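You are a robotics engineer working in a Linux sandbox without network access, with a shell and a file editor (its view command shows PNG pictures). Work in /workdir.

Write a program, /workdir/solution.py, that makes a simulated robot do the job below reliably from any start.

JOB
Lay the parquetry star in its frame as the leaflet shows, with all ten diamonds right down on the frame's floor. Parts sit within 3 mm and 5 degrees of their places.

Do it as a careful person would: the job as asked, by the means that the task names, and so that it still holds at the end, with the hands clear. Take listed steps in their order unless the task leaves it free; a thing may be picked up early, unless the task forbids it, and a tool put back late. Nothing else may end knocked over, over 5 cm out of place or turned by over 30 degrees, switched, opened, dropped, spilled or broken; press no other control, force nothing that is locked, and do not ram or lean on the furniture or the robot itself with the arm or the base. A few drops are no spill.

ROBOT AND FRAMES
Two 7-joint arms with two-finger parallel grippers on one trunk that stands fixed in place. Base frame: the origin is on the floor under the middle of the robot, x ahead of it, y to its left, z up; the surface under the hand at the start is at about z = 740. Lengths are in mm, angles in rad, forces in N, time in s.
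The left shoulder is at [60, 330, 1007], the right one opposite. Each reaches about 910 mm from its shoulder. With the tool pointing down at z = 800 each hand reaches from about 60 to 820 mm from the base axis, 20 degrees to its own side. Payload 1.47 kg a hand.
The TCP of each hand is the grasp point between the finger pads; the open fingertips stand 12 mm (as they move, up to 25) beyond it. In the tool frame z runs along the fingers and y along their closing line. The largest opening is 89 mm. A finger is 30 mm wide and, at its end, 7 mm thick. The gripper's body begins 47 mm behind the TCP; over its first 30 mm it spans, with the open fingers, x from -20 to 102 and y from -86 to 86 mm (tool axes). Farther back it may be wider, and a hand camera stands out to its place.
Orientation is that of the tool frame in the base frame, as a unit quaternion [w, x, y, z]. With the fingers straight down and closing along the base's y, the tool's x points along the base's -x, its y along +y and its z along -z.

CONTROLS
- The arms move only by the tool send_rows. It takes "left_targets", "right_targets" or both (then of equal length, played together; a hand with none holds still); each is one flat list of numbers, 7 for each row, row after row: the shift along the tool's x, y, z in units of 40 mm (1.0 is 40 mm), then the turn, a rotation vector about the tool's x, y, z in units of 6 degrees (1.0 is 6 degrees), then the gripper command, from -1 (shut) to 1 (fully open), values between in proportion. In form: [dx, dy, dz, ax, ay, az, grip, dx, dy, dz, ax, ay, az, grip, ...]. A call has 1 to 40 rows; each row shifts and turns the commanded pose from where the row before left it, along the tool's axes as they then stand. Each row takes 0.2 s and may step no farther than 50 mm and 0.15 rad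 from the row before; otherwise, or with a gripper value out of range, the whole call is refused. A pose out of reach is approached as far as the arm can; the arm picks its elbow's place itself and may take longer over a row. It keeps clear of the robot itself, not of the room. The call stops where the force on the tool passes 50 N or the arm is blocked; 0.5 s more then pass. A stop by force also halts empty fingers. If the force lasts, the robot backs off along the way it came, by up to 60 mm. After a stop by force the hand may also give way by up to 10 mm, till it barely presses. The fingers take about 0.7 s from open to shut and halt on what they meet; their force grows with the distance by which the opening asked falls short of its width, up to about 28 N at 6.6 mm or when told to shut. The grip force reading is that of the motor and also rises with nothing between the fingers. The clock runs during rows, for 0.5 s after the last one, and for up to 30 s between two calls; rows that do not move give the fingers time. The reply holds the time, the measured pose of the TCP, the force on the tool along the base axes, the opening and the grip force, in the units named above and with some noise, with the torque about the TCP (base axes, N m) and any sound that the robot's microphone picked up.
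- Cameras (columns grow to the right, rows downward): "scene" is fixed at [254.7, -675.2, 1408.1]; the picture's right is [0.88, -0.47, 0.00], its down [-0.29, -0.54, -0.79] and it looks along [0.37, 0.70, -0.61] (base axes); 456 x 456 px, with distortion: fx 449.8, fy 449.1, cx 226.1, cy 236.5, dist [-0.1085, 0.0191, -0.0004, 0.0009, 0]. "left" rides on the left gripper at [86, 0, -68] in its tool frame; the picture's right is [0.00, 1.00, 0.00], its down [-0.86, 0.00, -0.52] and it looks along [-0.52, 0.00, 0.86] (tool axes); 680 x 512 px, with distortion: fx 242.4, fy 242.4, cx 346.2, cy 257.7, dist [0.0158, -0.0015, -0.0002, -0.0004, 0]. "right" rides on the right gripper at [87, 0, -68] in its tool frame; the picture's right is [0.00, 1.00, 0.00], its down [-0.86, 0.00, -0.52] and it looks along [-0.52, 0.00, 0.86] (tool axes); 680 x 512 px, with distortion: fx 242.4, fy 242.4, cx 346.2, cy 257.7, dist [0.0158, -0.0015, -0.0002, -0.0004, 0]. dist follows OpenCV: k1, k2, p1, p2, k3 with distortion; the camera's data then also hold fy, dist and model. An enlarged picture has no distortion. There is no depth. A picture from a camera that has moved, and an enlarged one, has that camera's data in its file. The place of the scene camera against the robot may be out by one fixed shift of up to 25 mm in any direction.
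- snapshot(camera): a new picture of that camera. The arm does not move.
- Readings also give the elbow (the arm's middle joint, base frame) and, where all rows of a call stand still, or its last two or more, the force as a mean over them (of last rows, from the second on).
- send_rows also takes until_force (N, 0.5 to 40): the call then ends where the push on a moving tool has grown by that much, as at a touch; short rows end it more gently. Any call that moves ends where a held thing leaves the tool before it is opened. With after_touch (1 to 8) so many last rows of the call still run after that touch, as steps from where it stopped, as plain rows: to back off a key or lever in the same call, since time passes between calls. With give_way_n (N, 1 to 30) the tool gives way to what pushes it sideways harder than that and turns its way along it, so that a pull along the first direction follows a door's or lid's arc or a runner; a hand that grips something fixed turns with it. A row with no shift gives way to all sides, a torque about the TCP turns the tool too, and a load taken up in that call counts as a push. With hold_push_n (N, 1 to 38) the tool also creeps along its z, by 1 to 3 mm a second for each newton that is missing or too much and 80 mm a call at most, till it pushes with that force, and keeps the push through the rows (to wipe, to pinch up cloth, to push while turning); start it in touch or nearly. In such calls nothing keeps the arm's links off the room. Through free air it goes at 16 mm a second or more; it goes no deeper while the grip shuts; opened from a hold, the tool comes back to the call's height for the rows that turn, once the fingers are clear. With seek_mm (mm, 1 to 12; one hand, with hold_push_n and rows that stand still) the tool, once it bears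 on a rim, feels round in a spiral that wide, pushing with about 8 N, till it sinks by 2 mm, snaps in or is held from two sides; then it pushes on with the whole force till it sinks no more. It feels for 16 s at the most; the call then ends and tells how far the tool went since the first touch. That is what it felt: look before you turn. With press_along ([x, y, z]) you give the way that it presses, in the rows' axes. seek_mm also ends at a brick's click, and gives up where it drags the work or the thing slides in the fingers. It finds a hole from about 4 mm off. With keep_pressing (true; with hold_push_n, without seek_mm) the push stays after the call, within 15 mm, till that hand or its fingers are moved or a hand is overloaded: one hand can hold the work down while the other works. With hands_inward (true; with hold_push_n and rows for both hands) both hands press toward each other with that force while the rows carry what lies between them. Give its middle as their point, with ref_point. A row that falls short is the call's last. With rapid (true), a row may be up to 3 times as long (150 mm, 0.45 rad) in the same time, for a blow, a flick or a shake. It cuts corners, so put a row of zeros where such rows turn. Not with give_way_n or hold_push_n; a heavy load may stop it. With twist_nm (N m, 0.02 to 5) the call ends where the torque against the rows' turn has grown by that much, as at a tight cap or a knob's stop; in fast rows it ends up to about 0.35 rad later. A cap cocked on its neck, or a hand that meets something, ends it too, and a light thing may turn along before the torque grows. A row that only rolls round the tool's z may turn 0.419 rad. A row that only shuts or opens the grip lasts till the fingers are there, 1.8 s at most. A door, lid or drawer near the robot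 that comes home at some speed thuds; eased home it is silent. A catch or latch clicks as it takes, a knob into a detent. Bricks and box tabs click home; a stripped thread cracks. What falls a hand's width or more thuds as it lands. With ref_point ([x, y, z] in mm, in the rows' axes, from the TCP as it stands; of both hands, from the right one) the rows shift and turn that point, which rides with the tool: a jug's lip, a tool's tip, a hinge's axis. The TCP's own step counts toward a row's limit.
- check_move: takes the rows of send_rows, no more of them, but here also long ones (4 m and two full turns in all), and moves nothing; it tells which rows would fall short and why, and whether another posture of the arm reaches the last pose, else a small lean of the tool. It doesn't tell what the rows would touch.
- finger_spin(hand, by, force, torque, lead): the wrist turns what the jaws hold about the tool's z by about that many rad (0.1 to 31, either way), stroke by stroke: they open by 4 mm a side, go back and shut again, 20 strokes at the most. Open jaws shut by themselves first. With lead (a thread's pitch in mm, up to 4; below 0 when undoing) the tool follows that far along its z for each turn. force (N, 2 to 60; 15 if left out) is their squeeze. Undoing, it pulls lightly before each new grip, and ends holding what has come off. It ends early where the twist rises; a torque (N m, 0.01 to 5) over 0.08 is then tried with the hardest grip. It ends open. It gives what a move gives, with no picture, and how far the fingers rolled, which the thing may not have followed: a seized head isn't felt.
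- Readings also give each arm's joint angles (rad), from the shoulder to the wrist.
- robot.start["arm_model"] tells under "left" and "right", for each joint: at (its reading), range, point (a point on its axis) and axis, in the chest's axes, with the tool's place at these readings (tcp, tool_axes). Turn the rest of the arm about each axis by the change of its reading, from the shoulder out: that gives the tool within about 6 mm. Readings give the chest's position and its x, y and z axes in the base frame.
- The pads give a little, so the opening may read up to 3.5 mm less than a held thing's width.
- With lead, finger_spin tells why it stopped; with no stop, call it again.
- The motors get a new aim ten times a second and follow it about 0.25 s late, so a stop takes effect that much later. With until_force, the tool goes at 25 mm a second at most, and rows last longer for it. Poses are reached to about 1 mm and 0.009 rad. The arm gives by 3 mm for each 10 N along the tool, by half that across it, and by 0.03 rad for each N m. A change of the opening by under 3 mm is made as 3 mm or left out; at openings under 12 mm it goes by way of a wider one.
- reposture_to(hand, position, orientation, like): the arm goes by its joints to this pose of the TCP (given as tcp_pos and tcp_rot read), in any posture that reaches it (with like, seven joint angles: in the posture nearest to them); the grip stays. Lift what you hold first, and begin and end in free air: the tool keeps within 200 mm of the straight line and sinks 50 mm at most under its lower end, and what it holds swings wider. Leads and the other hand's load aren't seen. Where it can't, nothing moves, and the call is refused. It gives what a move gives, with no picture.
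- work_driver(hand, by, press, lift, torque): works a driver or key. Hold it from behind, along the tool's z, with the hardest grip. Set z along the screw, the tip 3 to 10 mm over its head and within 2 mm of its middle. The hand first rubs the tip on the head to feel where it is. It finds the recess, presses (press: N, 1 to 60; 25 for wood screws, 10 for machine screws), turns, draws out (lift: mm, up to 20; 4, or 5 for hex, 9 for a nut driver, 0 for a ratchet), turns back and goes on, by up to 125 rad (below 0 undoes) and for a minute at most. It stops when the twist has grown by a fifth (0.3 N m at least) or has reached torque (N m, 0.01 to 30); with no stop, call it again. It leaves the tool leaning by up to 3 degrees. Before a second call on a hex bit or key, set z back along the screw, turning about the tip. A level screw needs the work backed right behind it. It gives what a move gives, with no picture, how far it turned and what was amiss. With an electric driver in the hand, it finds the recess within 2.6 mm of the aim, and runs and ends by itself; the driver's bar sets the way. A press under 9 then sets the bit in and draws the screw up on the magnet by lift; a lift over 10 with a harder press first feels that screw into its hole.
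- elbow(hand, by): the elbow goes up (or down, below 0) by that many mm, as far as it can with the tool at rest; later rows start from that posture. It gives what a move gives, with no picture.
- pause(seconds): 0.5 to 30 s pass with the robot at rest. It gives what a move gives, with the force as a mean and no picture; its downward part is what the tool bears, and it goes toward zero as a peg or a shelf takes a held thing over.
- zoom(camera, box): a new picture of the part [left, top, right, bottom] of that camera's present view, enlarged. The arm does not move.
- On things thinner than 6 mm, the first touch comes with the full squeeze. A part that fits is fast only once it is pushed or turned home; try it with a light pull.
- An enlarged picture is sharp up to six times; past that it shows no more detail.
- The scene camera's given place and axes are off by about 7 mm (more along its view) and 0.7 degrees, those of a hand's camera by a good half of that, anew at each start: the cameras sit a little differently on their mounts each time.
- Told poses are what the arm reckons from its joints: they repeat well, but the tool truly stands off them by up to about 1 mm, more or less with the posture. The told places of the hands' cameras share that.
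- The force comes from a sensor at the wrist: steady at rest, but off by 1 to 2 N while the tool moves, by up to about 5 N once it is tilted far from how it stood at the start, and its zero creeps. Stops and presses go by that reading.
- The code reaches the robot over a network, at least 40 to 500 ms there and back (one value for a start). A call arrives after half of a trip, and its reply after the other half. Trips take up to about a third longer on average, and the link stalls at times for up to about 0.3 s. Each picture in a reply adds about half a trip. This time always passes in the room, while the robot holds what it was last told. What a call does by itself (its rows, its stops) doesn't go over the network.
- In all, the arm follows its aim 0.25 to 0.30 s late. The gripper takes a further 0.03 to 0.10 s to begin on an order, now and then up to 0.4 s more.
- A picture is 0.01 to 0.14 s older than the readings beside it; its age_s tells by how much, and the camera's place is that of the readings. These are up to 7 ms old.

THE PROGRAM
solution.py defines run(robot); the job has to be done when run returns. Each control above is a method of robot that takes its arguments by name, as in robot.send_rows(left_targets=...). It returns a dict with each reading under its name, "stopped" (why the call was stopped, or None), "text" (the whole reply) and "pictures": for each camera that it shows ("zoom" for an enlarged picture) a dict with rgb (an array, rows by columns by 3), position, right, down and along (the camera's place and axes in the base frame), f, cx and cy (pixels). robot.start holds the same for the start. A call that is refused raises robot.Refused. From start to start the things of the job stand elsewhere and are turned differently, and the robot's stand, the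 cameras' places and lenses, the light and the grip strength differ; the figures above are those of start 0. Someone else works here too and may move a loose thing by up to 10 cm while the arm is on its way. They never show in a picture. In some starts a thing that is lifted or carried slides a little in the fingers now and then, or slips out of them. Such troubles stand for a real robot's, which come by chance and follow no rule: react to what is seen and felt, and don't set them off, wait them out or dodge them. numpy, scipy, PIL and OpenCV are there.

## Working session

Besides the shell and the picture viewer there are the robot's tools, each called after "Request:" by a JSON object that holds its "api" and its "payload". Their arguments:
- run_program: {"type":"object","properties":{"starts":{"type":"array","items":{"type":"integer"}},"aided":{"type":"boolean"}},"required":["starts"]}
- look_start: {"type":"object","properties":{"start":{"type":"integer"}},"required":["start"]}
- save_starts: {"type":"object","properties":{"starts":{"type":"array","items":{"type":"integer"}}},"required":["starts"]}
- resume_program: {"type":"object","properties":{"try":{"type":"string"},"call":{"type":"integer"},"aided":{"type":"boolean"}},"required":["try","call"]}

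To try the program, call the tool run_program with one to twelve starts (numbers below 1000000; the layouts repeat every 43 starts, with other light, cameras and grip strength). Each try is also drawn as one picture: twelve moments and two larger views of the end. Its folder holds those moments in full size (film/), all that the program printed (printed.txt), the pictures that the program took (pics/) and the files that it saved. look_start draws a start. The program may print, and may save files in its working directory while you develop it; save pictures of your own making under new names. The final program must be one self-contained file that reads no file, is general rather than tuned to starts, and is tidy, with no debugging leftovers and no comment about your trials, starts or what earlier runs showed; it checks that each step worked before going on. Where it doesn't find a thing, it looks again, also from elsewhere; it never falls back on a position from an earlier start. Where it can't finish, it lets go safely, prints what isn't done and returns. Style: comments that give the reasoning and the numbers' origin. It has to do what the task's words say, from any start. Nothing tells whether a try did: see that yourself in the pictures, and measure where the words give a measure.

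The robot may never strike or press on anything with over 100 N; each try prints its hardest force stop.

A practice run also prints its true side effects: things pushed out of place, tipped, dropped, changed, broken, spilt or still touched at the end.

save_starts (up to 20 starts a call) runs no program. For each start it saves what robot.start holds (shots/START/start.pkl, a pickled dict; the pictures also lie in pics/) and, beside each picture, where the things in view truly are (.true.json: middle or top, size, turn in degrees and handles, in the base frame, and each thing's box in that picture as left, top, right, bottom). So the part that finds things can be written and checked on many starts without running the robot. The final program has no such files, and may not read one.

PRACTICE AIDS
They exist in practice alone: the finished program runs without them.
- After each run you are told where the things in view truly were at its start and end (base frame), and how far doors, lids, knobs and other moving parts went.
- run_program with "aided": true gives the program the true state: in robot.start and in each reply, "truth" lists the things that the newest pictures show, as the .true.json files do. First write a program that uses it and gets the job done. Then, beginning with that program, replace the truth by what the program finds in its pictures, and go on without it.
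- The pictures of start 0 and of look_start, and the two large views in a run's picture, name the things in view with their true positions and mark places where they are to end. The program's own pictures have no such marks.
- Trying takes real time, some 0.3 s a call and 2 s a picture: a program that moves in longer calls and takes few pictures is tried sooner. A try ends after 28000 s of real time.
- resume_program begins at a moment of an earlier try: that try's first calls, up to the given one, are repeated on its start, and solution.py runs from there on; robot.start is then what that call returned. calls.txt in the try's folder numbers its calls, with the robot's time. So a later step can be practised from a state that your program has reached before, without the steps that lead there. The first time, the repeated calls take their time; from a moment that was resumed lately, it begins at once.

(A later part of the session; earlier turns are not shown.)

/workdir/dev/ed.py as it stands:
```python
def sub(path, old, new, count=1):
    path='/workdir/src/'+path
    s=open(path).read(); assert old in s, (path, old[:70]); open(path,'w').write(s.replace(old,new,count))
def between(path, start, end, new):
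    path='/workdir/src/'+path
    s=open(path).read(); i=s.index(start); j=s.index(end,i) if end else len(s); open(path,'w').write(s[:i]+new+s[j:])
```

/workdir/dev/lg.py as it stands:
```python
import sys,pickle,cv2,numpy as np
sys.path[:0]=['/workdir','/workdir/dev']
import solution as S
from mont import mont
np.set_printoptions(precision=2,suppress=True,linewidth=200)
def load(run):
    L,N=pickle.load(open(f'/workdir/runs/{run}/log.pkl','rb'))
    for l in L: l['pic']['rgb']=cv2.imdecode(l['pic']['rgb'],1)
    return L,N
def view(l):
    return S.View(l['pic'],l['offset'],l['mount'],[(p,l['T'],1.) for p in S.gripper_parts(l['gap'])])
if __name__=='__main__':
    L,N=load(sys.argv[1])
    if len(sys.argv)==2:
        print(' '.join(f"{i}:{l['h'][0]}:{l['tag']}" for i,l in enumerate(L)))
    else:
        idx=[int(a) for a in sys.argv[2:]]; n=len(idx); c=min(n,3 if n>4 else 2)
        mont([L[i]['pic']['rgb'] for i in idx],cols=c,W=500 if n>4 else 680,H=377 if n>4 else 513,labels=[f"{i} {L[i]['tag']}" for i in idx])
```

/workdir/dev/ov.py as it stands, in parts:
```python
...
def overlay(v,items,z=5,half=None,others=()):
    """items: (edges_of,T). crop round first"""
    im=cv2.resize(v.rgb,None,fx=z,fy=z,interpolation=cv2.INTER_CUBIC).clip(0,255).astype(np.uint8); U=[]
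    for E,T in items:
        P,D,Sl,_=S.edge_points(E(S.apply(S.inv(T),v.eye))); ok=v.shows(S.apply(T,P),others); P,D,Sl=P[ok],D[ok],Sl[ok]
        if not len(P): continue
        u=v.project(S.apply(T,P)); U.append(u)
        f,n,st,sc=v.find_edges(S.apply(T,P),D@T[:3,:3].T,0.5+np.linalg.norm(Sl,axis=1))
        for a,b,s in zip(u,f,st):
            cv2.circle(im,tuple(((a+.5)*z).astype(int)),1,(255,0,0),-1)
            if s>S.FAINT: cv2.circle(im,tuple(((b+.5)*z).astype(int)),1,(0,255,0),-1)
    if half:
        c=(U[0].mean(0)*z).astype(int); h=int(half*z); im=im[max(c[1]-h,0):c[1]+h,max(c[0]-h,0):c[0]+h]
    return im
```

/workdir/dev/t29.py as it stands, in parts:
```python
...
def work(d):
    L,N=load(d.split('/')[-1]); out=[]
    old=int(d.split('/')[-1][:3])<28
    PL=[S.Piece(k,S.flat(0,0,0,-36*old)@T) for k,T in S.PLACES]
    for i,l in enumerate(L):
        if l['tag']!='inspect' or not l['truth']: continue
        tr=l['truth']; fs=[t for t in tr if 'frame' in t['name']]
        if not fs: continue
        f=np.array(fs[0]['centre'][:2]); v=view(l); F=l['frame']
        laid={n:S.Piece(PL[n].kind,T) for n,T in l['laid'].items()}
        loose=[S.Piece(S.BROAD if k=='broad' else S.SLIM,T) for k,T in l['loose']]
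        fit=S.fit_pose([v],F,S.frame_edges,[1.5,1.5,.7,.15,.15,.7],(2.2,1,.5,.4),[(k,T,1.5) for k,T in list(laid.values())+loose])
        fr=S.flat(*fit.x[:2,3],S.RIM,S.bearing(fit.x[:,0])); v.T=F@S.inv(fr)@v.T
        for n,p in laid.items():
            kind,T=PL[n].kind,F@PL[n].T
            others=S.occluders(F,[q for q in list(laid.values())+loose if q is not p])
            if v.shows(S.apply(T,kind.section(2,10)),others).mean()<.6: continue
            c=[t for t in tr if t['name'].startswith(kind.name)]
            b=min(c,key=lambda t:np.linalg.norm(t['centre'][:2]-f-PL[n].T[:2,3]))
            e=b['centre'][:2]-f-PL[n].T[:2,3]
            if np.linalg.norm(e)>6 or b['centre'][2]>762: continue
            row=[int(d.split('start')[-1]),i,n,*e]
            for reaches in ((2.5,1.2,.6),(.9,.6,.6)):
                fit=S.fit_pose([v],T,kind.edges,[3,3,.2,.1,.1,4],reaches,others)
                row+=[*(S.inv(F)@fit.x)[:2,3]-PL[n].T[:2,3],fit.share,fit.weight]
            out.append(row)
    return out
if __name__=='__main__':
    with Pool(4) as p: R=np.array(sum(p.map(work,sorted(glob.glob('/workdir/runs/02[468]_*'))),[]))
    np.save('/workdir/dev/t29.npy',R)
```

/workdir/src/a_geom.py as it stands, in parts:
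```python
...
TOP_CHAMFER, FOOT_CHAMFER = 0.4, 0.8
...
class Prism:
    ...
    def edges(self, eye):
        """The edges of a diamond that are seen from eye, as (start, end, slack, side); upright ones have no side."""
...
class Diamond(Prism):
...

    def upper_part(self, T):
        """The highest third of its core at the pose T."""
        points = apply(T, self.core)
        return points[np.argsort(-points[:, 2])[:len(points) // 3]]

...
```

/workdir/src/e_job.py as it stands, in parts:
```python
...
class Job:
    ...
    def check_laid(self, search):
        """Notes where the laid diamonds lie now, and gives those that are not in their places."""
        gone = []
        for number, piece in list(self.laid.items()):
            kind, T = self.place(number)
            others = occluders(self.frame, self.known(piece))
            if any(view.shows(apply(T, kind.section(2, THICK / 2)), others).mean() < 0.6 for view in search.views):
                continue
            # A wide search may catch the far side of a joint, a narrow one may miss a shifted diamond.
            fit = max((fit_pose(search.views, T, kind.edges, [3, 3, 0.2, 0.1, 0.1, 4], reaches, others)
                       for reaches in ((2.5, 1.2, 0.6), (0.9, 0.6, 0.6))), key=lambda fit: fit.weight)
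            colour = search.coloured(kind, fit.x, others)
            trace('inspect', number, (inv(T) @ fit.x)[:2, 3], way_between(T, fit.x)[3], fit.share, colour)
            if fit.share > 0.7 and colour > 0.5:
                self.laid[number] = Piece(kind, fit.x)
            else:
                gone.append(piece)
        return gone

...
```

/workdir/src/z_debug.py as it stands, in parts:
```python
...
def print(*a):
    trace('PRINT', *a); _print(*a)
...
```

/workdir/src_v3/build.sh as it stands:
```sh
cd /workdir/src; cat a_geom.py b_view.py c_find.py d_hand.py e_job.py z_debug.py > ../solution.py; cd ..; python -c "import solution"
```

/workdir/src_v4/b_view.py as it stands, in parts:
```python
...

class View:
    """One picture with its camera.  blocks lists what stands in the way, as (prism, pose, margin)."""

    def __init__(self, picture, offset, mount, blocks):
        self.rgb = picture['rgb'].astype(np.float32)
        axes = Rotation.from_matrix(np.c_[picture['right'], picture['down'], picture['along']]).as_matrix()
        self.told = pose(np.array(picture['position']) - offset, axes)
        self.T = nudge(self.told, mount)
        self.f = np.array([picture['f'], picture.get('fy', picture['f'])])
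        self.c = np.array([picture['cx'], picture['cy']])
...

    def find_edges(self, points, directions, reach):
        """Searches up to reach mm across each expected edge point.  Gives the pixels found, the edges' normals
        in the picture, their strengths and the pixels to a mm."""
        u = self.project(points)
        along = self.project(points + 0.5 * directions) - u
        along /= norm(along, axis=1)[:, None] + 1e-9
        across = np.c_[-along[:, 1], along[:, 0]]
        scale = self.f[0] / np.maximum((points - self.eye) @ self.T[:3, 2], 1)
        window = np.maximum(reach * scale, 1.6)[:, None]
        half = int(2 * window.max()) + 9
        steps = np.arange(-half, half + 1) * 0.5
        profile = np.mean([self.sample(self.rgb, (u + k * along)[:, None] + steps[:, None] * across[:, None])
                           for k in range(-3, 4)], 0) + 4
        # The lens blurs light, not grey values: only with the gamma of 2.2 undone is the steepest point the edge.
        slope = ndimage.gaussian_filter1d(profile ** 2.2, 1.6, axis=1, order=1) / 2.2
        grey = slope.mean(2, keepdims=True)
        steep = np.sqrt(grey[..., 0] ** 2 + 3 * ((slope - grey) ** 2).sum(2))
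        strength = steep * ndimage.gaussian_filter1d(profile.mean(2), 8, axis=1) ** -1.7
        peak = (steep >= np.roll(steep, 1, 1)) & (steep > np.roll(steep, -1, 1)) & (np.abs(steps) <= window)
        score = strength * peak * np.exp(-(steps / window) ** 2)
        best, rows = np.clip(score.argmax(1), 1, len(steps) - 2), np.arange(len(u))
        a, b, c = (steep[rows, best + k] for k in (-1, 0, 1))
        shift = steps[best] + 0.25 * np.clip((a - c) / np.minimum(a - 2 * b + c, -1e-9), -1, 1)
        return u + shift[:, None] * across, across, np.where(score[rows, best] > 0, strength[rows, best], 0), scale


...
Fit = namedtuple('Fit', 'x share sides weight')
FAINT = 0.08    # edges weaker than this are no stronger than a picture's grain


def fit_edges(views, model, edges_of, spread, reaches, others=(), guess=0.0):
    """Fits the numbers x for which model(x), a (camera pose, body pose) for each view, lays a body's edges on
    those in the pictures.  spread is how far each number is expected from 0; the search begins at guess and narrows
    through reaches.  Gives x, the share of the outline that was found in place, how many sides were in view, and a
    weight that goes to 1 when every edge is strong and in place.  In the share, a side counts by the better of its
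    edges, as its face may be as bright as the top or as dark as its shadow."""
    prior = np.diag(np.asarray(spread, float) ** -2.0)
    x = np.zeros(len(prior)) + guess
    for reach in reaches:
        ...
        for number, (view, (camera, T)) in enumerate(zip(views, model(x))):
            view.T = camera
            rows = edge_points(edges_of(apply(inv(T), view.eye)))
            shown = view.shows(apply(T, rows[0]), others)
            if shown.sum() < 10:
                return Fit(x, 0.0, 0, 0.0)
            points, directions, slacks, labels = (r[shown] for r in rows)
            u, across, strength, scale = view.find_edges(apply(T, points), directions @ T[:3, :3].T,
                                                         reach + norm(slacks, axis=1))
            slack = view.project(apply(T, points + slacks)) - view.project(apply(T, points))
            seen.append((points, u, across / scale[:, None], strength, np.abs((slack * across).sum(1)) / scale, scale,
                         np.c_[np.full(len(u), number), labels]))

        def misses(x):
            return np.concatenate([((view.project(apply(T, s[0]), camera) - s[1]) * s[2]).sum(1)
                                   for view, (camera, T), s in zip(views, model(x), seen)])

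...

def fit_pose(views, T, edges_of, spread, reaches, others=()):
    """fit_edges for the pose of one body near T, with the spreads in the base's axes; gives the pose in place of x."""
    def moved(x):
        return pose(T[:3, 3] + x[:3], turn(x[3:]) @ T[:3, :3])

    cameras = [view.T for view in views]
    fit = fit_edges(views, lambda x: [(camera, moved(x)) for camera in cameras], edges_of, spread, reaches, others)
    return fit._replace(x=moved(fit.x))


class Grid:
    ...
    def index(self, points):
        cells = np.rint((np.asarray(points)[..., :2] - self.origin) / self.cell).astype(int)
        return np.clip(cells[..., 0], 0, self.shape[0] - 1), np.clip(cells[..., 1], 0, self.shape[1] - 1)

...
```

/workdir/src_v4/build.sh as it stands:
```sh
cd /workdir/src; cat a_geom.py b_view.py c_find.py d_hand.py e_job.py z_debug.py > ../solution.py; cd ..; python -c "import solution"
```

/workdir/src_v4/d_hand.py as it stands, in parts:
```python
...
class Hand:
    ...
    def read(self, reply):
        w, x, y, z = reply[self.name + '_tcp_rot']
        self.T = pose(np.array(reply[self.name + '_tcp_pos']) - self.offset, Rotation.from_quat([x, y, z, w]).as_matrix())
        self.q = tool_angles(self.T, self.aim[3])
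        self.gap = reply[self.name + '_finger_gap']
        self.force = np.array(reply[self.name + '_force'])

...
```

View /workdir/m.png

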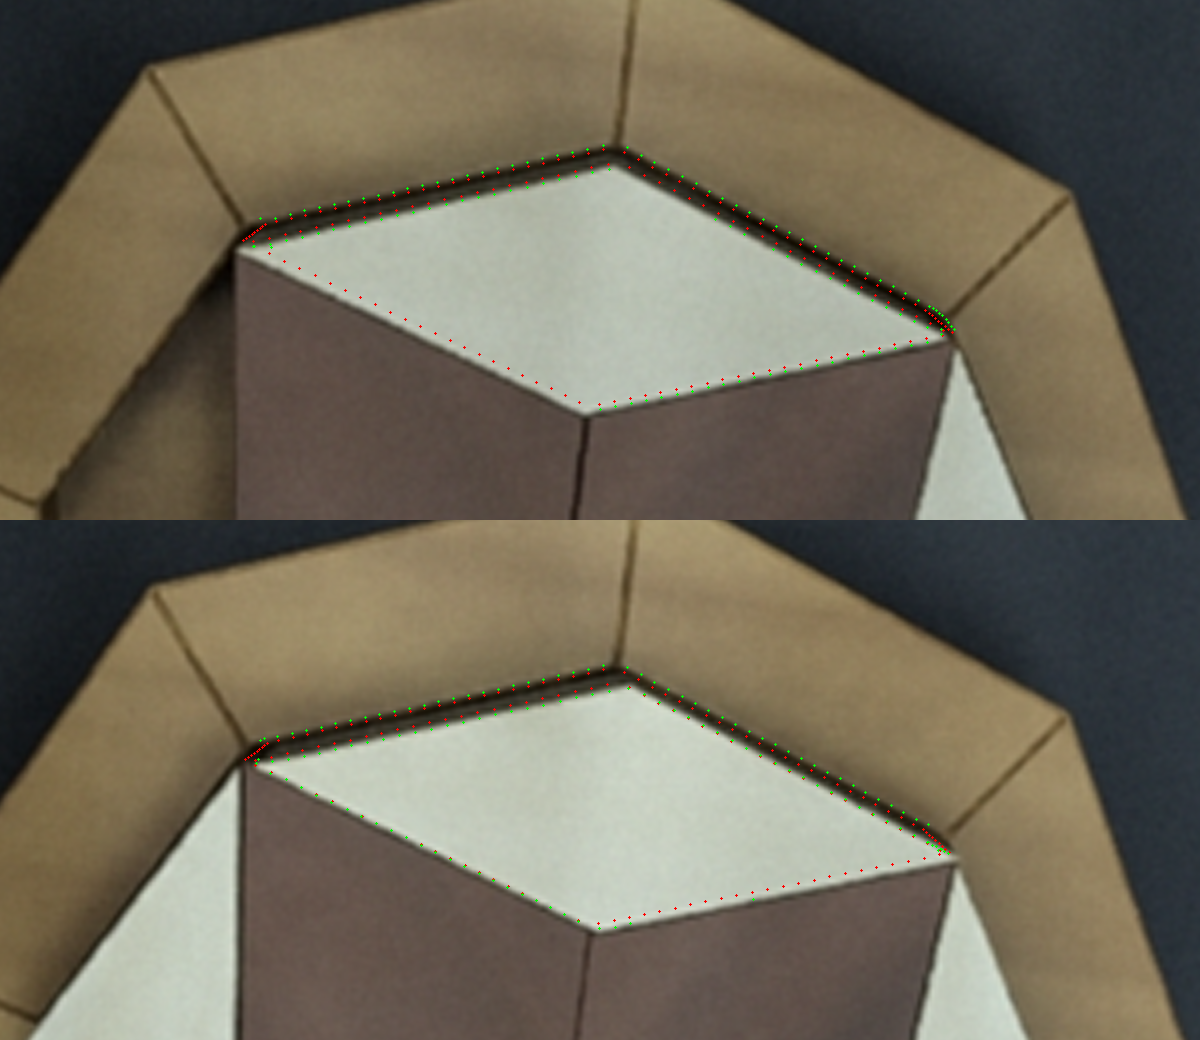

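```bash
cd /workdir/dev && python - <<'EOF'
s=open('t29.py').read()
s=s.replace("""            for reaches in ((2.5,1.2,.6),(.9,.6,.6)):
                fit=S.fit_pose([v],T,kind.edges,""","""            top=lambda eye:[e for e in kind.edges(eye) if e[0][2]>0 and e[3]>=0]
            for E,reaches in S.product((kind.edges,top),((2.5,1.2,.6),(.9,.6,.6))):
                fit=S.fit_pose([v],T,E,""").replace("02[468]_*","02[4689]_*")
open('t29.py','w').write(s)
EOF
time OMP_NUM_THREADS=1 python t29.py && cat > t29b.py <<'EOF'
import numpy as np
np.set_printoptions(precision=2,suppress=True,linewidth=200)
R=np.load('t29.npy'); t=R[:,3:5]; print(len(R))
n=lambda a:np.linalg.norm(a,axis=1)
def rep(name,X):
  for kn,m in (('broad',R[:,2]<5),('slim',R[:,2]>=5)):
    ok=m&(X[:,2]>.7); x=X[ok,:2]; e=n(x-t[ok]); print(name,kn,'rejected',(m&~ok).sum(),'rms',np.sqrt((e**2).mean()).round(3),'>1.3:',(e>1.3).sum(),'>1.6',(e>1.6).sum(),'>2',(e>2).sum(),'alarms',(n(x)>1.8).sum(),'false(true<1.3)',((n(x)>1.8)&(n(t[ok])<1.3)).sum(),'bias',(x-t[ok]).mean(0))
for name,k in (('all',5),('top',13)):
    W=R[:,k:k+4]; Nn=R[:,k+4:k+8]
    rep(name+' wide',W); rep(name+' weight',np.where((Nn[:,3]>W[:,3])[:,None],Nn,W))
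X=np.where((Nn[:,3]>W[:,3])[:,None],Nn,W)
for p in range(10):
    m=(R[:,2]==p)&(R[:,0]>42); print(p,(X[m,:2]-t[m]).mean(0),(X[m,:2]-t[m]).std(0),t[m].mean(0))
print(np.c_[R[:,:5],X][n(X[:,:2]-t)>2][:40])
EOF
python t29b.py
```

```text
3234
all wide broad rejected 14 rms 0.941 >1.3: 351 >1.6 146 >2 54 alarms 24 false(true<1.3) 9 bias [-0.09  0.15]
all wide slim rejected 3 rms 0.838 >1.3: 87 >1.6 44 >2 19 alarms 22 false(true<1.3) 15 bias [-0.28 -0.18]
all weight broad rejected 7 rms 0.907 >1.3: 315 >1.6 125 >2 41 alarms 17 false(true<1.3) 4 bias [-0.1   0.11]
all weight slim rejected 4 rms 0.807 >1.3: 72 >1.6 35 >2 17 alarms 19 false(true<1.3) 11 bias [-0.27 -0.17]
top wide broad rejected 15 rms 0.932 >1.3: 326 >1.6 135 >2 44 alarms 28 false(true<1.3) 11 bias [-0.1   0.14]
top wide slim rejected 0 rms 0.582 >1.3: 5 >1.6 0 >2 0 alarms 6 false(true<1.3) 1 bias [-0.29 -0.14]
top weight broad rejected 6 rms 0.906 >1.3: 309 >1.6 113 >2 28 alarms 21 false(true<1.3) 6 bias [-0.1   0.12]
top weight slim rejected 0 rms 0.582 >1.3: 5 >1.6 0 >2 0 alarms 6 false(true<1.3) 1 bias [-0.29 -0.14]
0 [0.19 0.15] [0.63 0.53] [ 0.31 -0.24]
1 [0.06 0.45] [0.54 0.46] [ 0.53 -0.27]
2 [-0.51  0.19] [0.53 0.46] [0.4  0.41]
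3 [-0.36 -0.35] [0.71 0.51] [0.04 0.39]
4 [ 0.01 -0.3 ] [0.57 0.76] [ 0.05 -0.03]
5 [-0.41 -0.11] [0.34 0.31] [ 0.15 -0.18]
6 [-0.23 -0.29] [0.28 0.3 ] [0.55 0.1 ]
7 [-0.03 -0.25] [0.3  0.31] [0.35 0.14]
8 [-0.13  0.03] [0.35 0.21] [0.03 0.27]
9 [-0.39 -0.03] [0.32 0.27] [-0.   -0.18]
[[25.   37.    1.    0.27 -0.78  1.16  1.02  0.76  0.72]
 [26.   31.    2.   -0.5  -1.47  0.08  0.73  0.79  0.75]
 [26.   34.    2.    0.5  -1.47  0.01  0.61  0.92  0.92]
 [31.   30.    1.   -0.73 -0.78  1.12  0.1   1.    1.  ]
 [35.   43.    1.   -0.73 -1.78  0.86 -0.34  0.77  0.76]
 [38.   34.    0.    1.27 -0.22 -1.16  0.52  0.97  0.91]
 [38.   44.    1.   -0.73 -1.78  0.72  0.31  0.76  0.75]
 [38.   47.    1.   -0.73 -1.78  0.51  0.13  0.77  0.76]
 [40.   37.    3.    1.45 -1.   -0.5  -0.27  0.8   0.79]
 [44.   26.    4.   -0.5  -0.53 -0.72  1.49  0.88  0.79]
 [49.   42.    0.   -1.45  0.    0.94 -0.15  0.76  0.74]
 [49.   43.    0.   -1.45  0.    1.13 -0.36  0.77  0.76]
 [49.   44.    0.   -1.45  0.    1.05 -0.34  0.77  0.76]
 [52.   44.    4.   -1.5   0.47  0.54 -1.17  0.83  0.78]
 [54.   28.    0.   -1.45 -1.    0.79  0.95  0.88  0.78]
 [54.   33.    0.   -1.45 -1.    0.74  0.63  0.85  0.76]
 [54.   55.    1.   -0.5  -0.47  0.77  1.35  0.79  0.76]
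 [56.   27.    3.   -2.27  2.78  0.98  2.06  0.76  0.7 ]
 [56.   29.    3.   -2.27  2.78  1.6   2.07  0.78  0.71]
 [56.   30.    3.   -2.27  2.78  1.74  2.22  0.8   0.76]
 [56.   31.    3.   -2.27  0.78  1.32  0.94  0.74  0.73]
 [56.   48.    4.   -1.5   0.47  0.59 -1.39  0.78  0.76]
 [58.   27.    1.   -0.5  -1.47  1.31 -0.07  0.85  0.84]
 [58.   30.    1.   -0.5  -1.47  1.27 -0.1   0.76  0.74]
 [60.   47.    0.    0.55 -1.   -0.47  0.99  0.9   0.9 ]
 [60.   53.    0.   -1.45  1.    0.74  0.23  0.88  0.87]
 [65.   44.    0.   -0.45 -1.    1.34  0.09  0.78  0.71]
 [66.   46.    4.   -0.5   0.47  0.71 -1.13  0.85  0.78]]
real	1m39.046s
user	3m14.175s
sys	0m1.405s
```

```bash
cd /workdir && PYTHONPATH=dev python - <<'EOF'
from ed import *
sub('b_view.py','''    def find_edges(self, points, directions, reach):
        """Searches up to reach mm across each expected edge point.  Gives the pixels found, the edges' normals
        in the picture, their strengths and the pixels to a mm."""
''','''    def find_edges(self, points, directions, reach, innermost):
        """Searches up to reach mm across each expected edge point, for the strongest edge or, on an anticlockwise
        outline, for the innermost clear one.  Gives the pixels found, the edges' normals in the picture, their
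        strengths and the pixels to a mm."""
''')
sub('b_view.py','''        score = strength * peak * np.exp(-(steps / window) ** 2)
''','''        score = strength * peak * np.exp(-(steps / window) ** 2)
        if innermost:
            clear = peak & (strength > CLEAR)
            score = np.where(clear.any(1, keepdims=True), clear, score)
''')
sub('b_view.py','def fit_edges(views, model, edges_of, spread, reaches, others=(), guess=0.0):','def fit_edges(views, model, edges_of, spread, reaches, others=(), guess=0.0, innermost=False):')
sub('b_view.py','reach + norm(slacks, axis=1))','reach + norm(slacks, axis=1), innermost)')
sub('b_view.py','def fit_pose(views, T, edges_of, spread, reaches, others=()):','def fit_pose(views, T, edges_of, spread, reaches, others=(), innermost=False):')
sub('b_view.py','''    fit = fit_edges(views, lambda x: [(camera, moved(x)) for camera in cameras], edges_of, spread, reaches, others)
''','''    fit = fit_edges(views, lambda x: [(camera, moved(x)) for camera in cameras], edges_of, spread, reaches, others,
                    innermost=innermost)
''')
sub('b_view.py','''FAINT = 0.08    # edges weaker than this are no stronger than a picture's grain
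''','''FAINT = 0.08    # edges weaker than this are no stronger than a picture's grain
CLEAR = 0.16
''')
EOF
sed -i 's/0.5+np.linalg.norm(Sl,axis=1))/0.5+np.linalg.norm(Sl,axis=1),False)/' dev/ov.py
sh src/build.sh; cd dev; python - <<'EOF'
s=open('t29.py').read()
a=s.index("            for E,reaches in"); b=s.index("                row+=[*(S.inv")
s=s[:a]+"""            for S.CLEAR,reaches in ((.12,(2.5,1.2,.6)),(.18,(2.5,1.2,.6)),(.3,(2.5,1.2,.6)),(.18,(3,2,1.2))):
                fit=S.fit_pose([v],T,top,[3,3,.2,.1,.1,4],reaches,others,True)
"""+s[b:]
open('t29.py','w').write(s)
s=open('t29b.py').read()
a=s.index("for name,k in"); b=s.index("for p in range(10)")
s=s[:a]+"for k in (5,9,13,17): rep(str(k),R[:,k:k+4])\nX=R[:,9:13]\n"+s[b:]
open('t29b.py','w').write(s)
EOF
time OMP_NUM_THREADS=1 python t29.py; python t29b.py
```

```text
3234
5 broad rejected 6 rms 0.743 >1.3: 118 >1.6 33 >2 3 alarms 58 false(true<1.3) 27 bias [-0.27 -0.12]
5 slim rejected 0 rms 0.582 >1.3: 5 >1.6 0 >2 0 alarms 6 false(true<1.3) 1 bias [-0.29 -0.14]
9 broad rejected 5 rms 0.743 >1.3: 119 >1.6 33 >2 3 alarms 58 false(true<1.3) 27 bias [-0.26 -0.12]
9 slim rejected 0 rms 0.582 >1.3: 5 >1.6 0 >2 0 alarms 6 false(true<1.3) 1 bias [-0.29 -0.14]
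13 broad rejected 7 rms 0.736 >1.3: 109 >1.6 21 >2 1 alarms 51 false(true<1.3) 21 bias [-0.23 -0.08]
13 slim rejected 0 rms 0.582 >1.3: 5 >1.6 0 >2 0 alarms 6 false(true<1.3) 1 bias [-0.29 -0.14]
17 broad rejected 12 rms 0.679 >1.3: 76 >1.6 16 >2 0 alarms 39 false(true<1.3) 12 bias [-0.23 -0.12]
17 slim rejected 0 rms 0.579 >1.3: 5 >1.6 0 >2 0 alarms 6 false(true<1.3) 1 bias [-0.29 -0.14]
0 [ 0.02 -0.11] [0.47 0.39] [ 0.31 -0.24]
1 [-0.35  0.02] [0.61 0.49] [ 0.53 -0.27]
2 [-0.5  -0.07] [0.38 0.4 ] [0.4  0.41]
3 [-0.36 -0.26] [0.42 0.4 ] [0.04 0.39]
4 [-0.28 -0.4 ] [0.41 0.4 ] [ 0.05 -0.03]
5 [-0.41 -0.11] [0.34 0.31] [ 0.15 -0.18]
6 [-0.23 -0.29] [0.28 0.3 ] [0.55 0.1 ]
7 [-0.03 -0.25] [0.3  0.31] [0.35 0.14]
8 [-0.13  0.03] [0.34 0.21] [0.03 0.27]
9 [-0.39 -0.03] [0.32 0.27] [-0.   -0.18]
[[24.   33.    1.    0.27 -0.78 -1.68 -1.54  0.96  0.83]
 [38.   34.    0.    1.27 -0.22 -0.78 -0.32  0.93  0.85]
 [45.   33.    1.    0.5  -0.47 -1.06 -1.76  0.99  0.96]]
real	1m42.288s
user	3m19.388s
sys	0m1.318s
```

```bash
cd /workdir/dev; python - <<'EOF'
s=open('t29.py').read()
a=s.index("            for S.CLEAR,reaches in"); b=s.index("                row+=[*(S.inv")
s=s[:a]+"""            for S.CLEAR,inset,sl,reaches in ((.25,.4,.2,(3,2,1.5)),(.25,.4,.4,(3,2,1.5)),(.35,.4,.2,(3,2,1.5)),(.25,.3,.3,(3,2)),(.25,.5,.3,(3,2,1.2))):
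                C=kind.corners[:4]*[1-2*inset/kind.width,1-2*inset/kind.width,1]
                E=[(C[j],C[(j+1)%4],sl*kind.normals[j],j) for j in range(4)]
                fit=S.fit_pose([v],T,lambda eye:E,[3,3,.2,.1,.1,4],reaches,others,True)
"""+s[b:]
open('t29.py','w').write(s)
s=open('t29b.py').read()
s=s.replace("for k in (5,9,13,17)","for k in range(5,R.shape[1],4)").replace("X=R[:,9:13]","X=R[:,5:9]")+"print(np.c_[R[:,:5],X][X[:,2]<.7])\n"
open('t29b.py','w').write(s)
EOF
time OMP_NUM_THREADS=1 python t29.py; python t29b.py
```

```text
3234
5 broad rejected 10 rms 0.604 >1.3: 16 >1.6 1 >2 0 alarms 21 false(true<1.3) 1 bias [-0.24 -0.1 ]
5 slim rejected 0 rms 0.664 >1.3: 19 >1.6 0 >2 0 alarms 9 false(true<1.3) 1 bias [-0.38 -0.15]
9 broad rejected 6 rms 0.603 >1.3: 14 >1.6 1 >2 0 alarms 21 false(true<1.3) 2 bias [-0.24 -0.1 ]
9 slim rejected 0 rms 0.656 >1.3: 19 >1.6 0 >2 0 alarms 7 false(true<1.3) 1 bias [-0.38 -0.15]
13 broad rejected 9 rms 0.627 >1.3: 32 >1.6 5 >2 0 alarms 25 false(true<1.3) 1 bias [-0.25 -0.08]
13 slim rejected 0 rms 0.664 >1.3: 19 >1.6 0 >2 0 alarms 9 false(true<1.3) 1 bias [-0.38 -0.15]
17 broad rejected 9 rms 0.602 >1.3: 16 >1.6 2 >2 0 alarms 19 false(true<1.3) 1 bias [-0.23 -0.1 ]
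17 slim rejected 0 rms 0.657 >1.3: 19 >1.6 0 >2 0 alarms 7 false(true<1.3) 1 bias [-0.38 -0.15]
21 broad rejected 5 rms 0.606 >1.3: 9 >1.6 1 >2 0 alarms 24 false(true<1.3) 4 bias [-0.26 -0.1 ]
21 slim rejected 0 rms 0.66 >1.3: 20 >1.6 0 >2 0 alarms 7 false(true<1.3) 1 bias [-0.38 -0.15]
0 [-0.09 -0.12] [0.36 0.34] [ 0.31 -0.24]
1 [-0.27 -0.04] [0.43 0.35] [ 0.53 -0.27]
2 [-0.34 -0.12] [0.34 0.34] [0.4  0.41]
3 [-0.3  -0.21] [0.39 0.34] [0.04 0.39]
4 [-0.24 -0.31] [0.34 0.4 ] [ 0.05 -0.03]
5 [-0.52 -0.18] [0.34 0.32] [ 0.15 -0.18]
6 [-0.29 -0.35] [0.3 0.3] [0.55 0.1 ]
7 [-0.07 -0.24] [0.31 0.32] [0.35 0.14]
8 [-0.19  0.14] [0.36 0.23] [0.03 0.27]
9 [-0.55  0.1 ] [0.35 0.31] [-0.   -0.18]
[]
[[32.   24.    2.    1.5  -0.47  0.86 -0.37  0.63  0.63]
 [32.   24.    3.   -0.55 -0.   -0.23 -0.49  0.68  0.66]
 [32.   25.    2.    1.5  -0.47  1.19 -0.42  0.7   0.64]
 [32.   25.    3.   -0.55 -0.    0.2  -0.5   0.7   0.63]
 [37.   29.    1.    1.27 -0.78  1.19 -1.07  0.63  0.58]
 [37.   29.    2.    1.5   0.53  1.03 -0.06  0.6   0.59]
 [37.   30.    2.    1.5   0.53  1.28  0.13  0.7   0.65]
 [38.   35.    0.    1.27 -0.22  0.88 -0.19  0.68  0.65]
 [39.   55.    4.    0.5   0.47  0.57 -0.26  0.67  0.59]
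 [39.   56.    4.    0.5   0.47 -0.09 -0.66  0.65  0.63]]
real	1m54.940s
user	3m44.785s
sys	0m1.438s
```

```bash
cd /workdir && PYTHONPATH=dev python - <<'EOF'
from ed import *
sub('a_geom.py','''    def upper_part(self, T):''','''    def top_edges(self, _eye):
        """Like edges, but those of its flat top alone: in the frame, no more of it can be relied on to show."""
        size = 1 - 2 * TOP_CHAMFER / self.width
        C = self.corners[:4] * [size, size, 1]
        return [(C[i], C[(i + 1) % 4], TOP_CHAMFER * self.normals[i], i) for i in range(4)]

    def upper_part(self, T):''')
sub('b_view.py','CLEAR = 0.16\n','')
sub('b_view.py','clear = peak & (strength > CLEAR)','clear = peak & (strength > 3 * FAINT)')
sub('e_job.py','''            # A wide search may catch the far side of a joint, a narrow one may miss a shifted diamond.
            fit = max((fit_pose(search.views, T, kind.edges, [3, 3, 0.2, 0.1, 0.1, 4], reaches, others)
                       for reaches in ((2.5, 1.2, 0.6), (0.9, 0.6, 0.6))), key=lambda fit: fit.weight)
''','''            # Of the two edges of a dark joint, the inner one is this diamond's own.
            fit = fit_pose(search.views, T, kind.top_edges, [3, 3, 0.2, 0.1, 0.1, 4], (3, 2, 1.5), others, innermost=True)
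''')
EOF
sh src/build.sh; grep -n "FAINT" solution.py
```

```text
335:            clear = peak & (strength > 3 * FAINT)
354:FAINT = 0.08    # edges weaker than this are no stronger than a picture's grain
388:        trust = np.clip(strength / 0.3, 0, 1) * (strength > FAINT) / (20 * (0.05 ** 2 + slack ** 2 + (0.1 * reach) ** 2))
393:    in_place = (strength > FAINT) & (np.abs(misses(x)) < 0.25 + slack + 1.0 / scale)
```

```bash
cd /workdir && PYTHONPATH=dev python - <<'EOF'
from ed import *
sub('b_view.py','''FAINT = 0.08    # edges weaker than this are no stronger than a picture's grain
''','')
sub('b_view.py','''class View:
''','''FAINT = 0.08    # edges weaker than this are no stronger than a picture's grain


class View:
''')
EOF
sh src/build.sh
```

```text
(no output)
```

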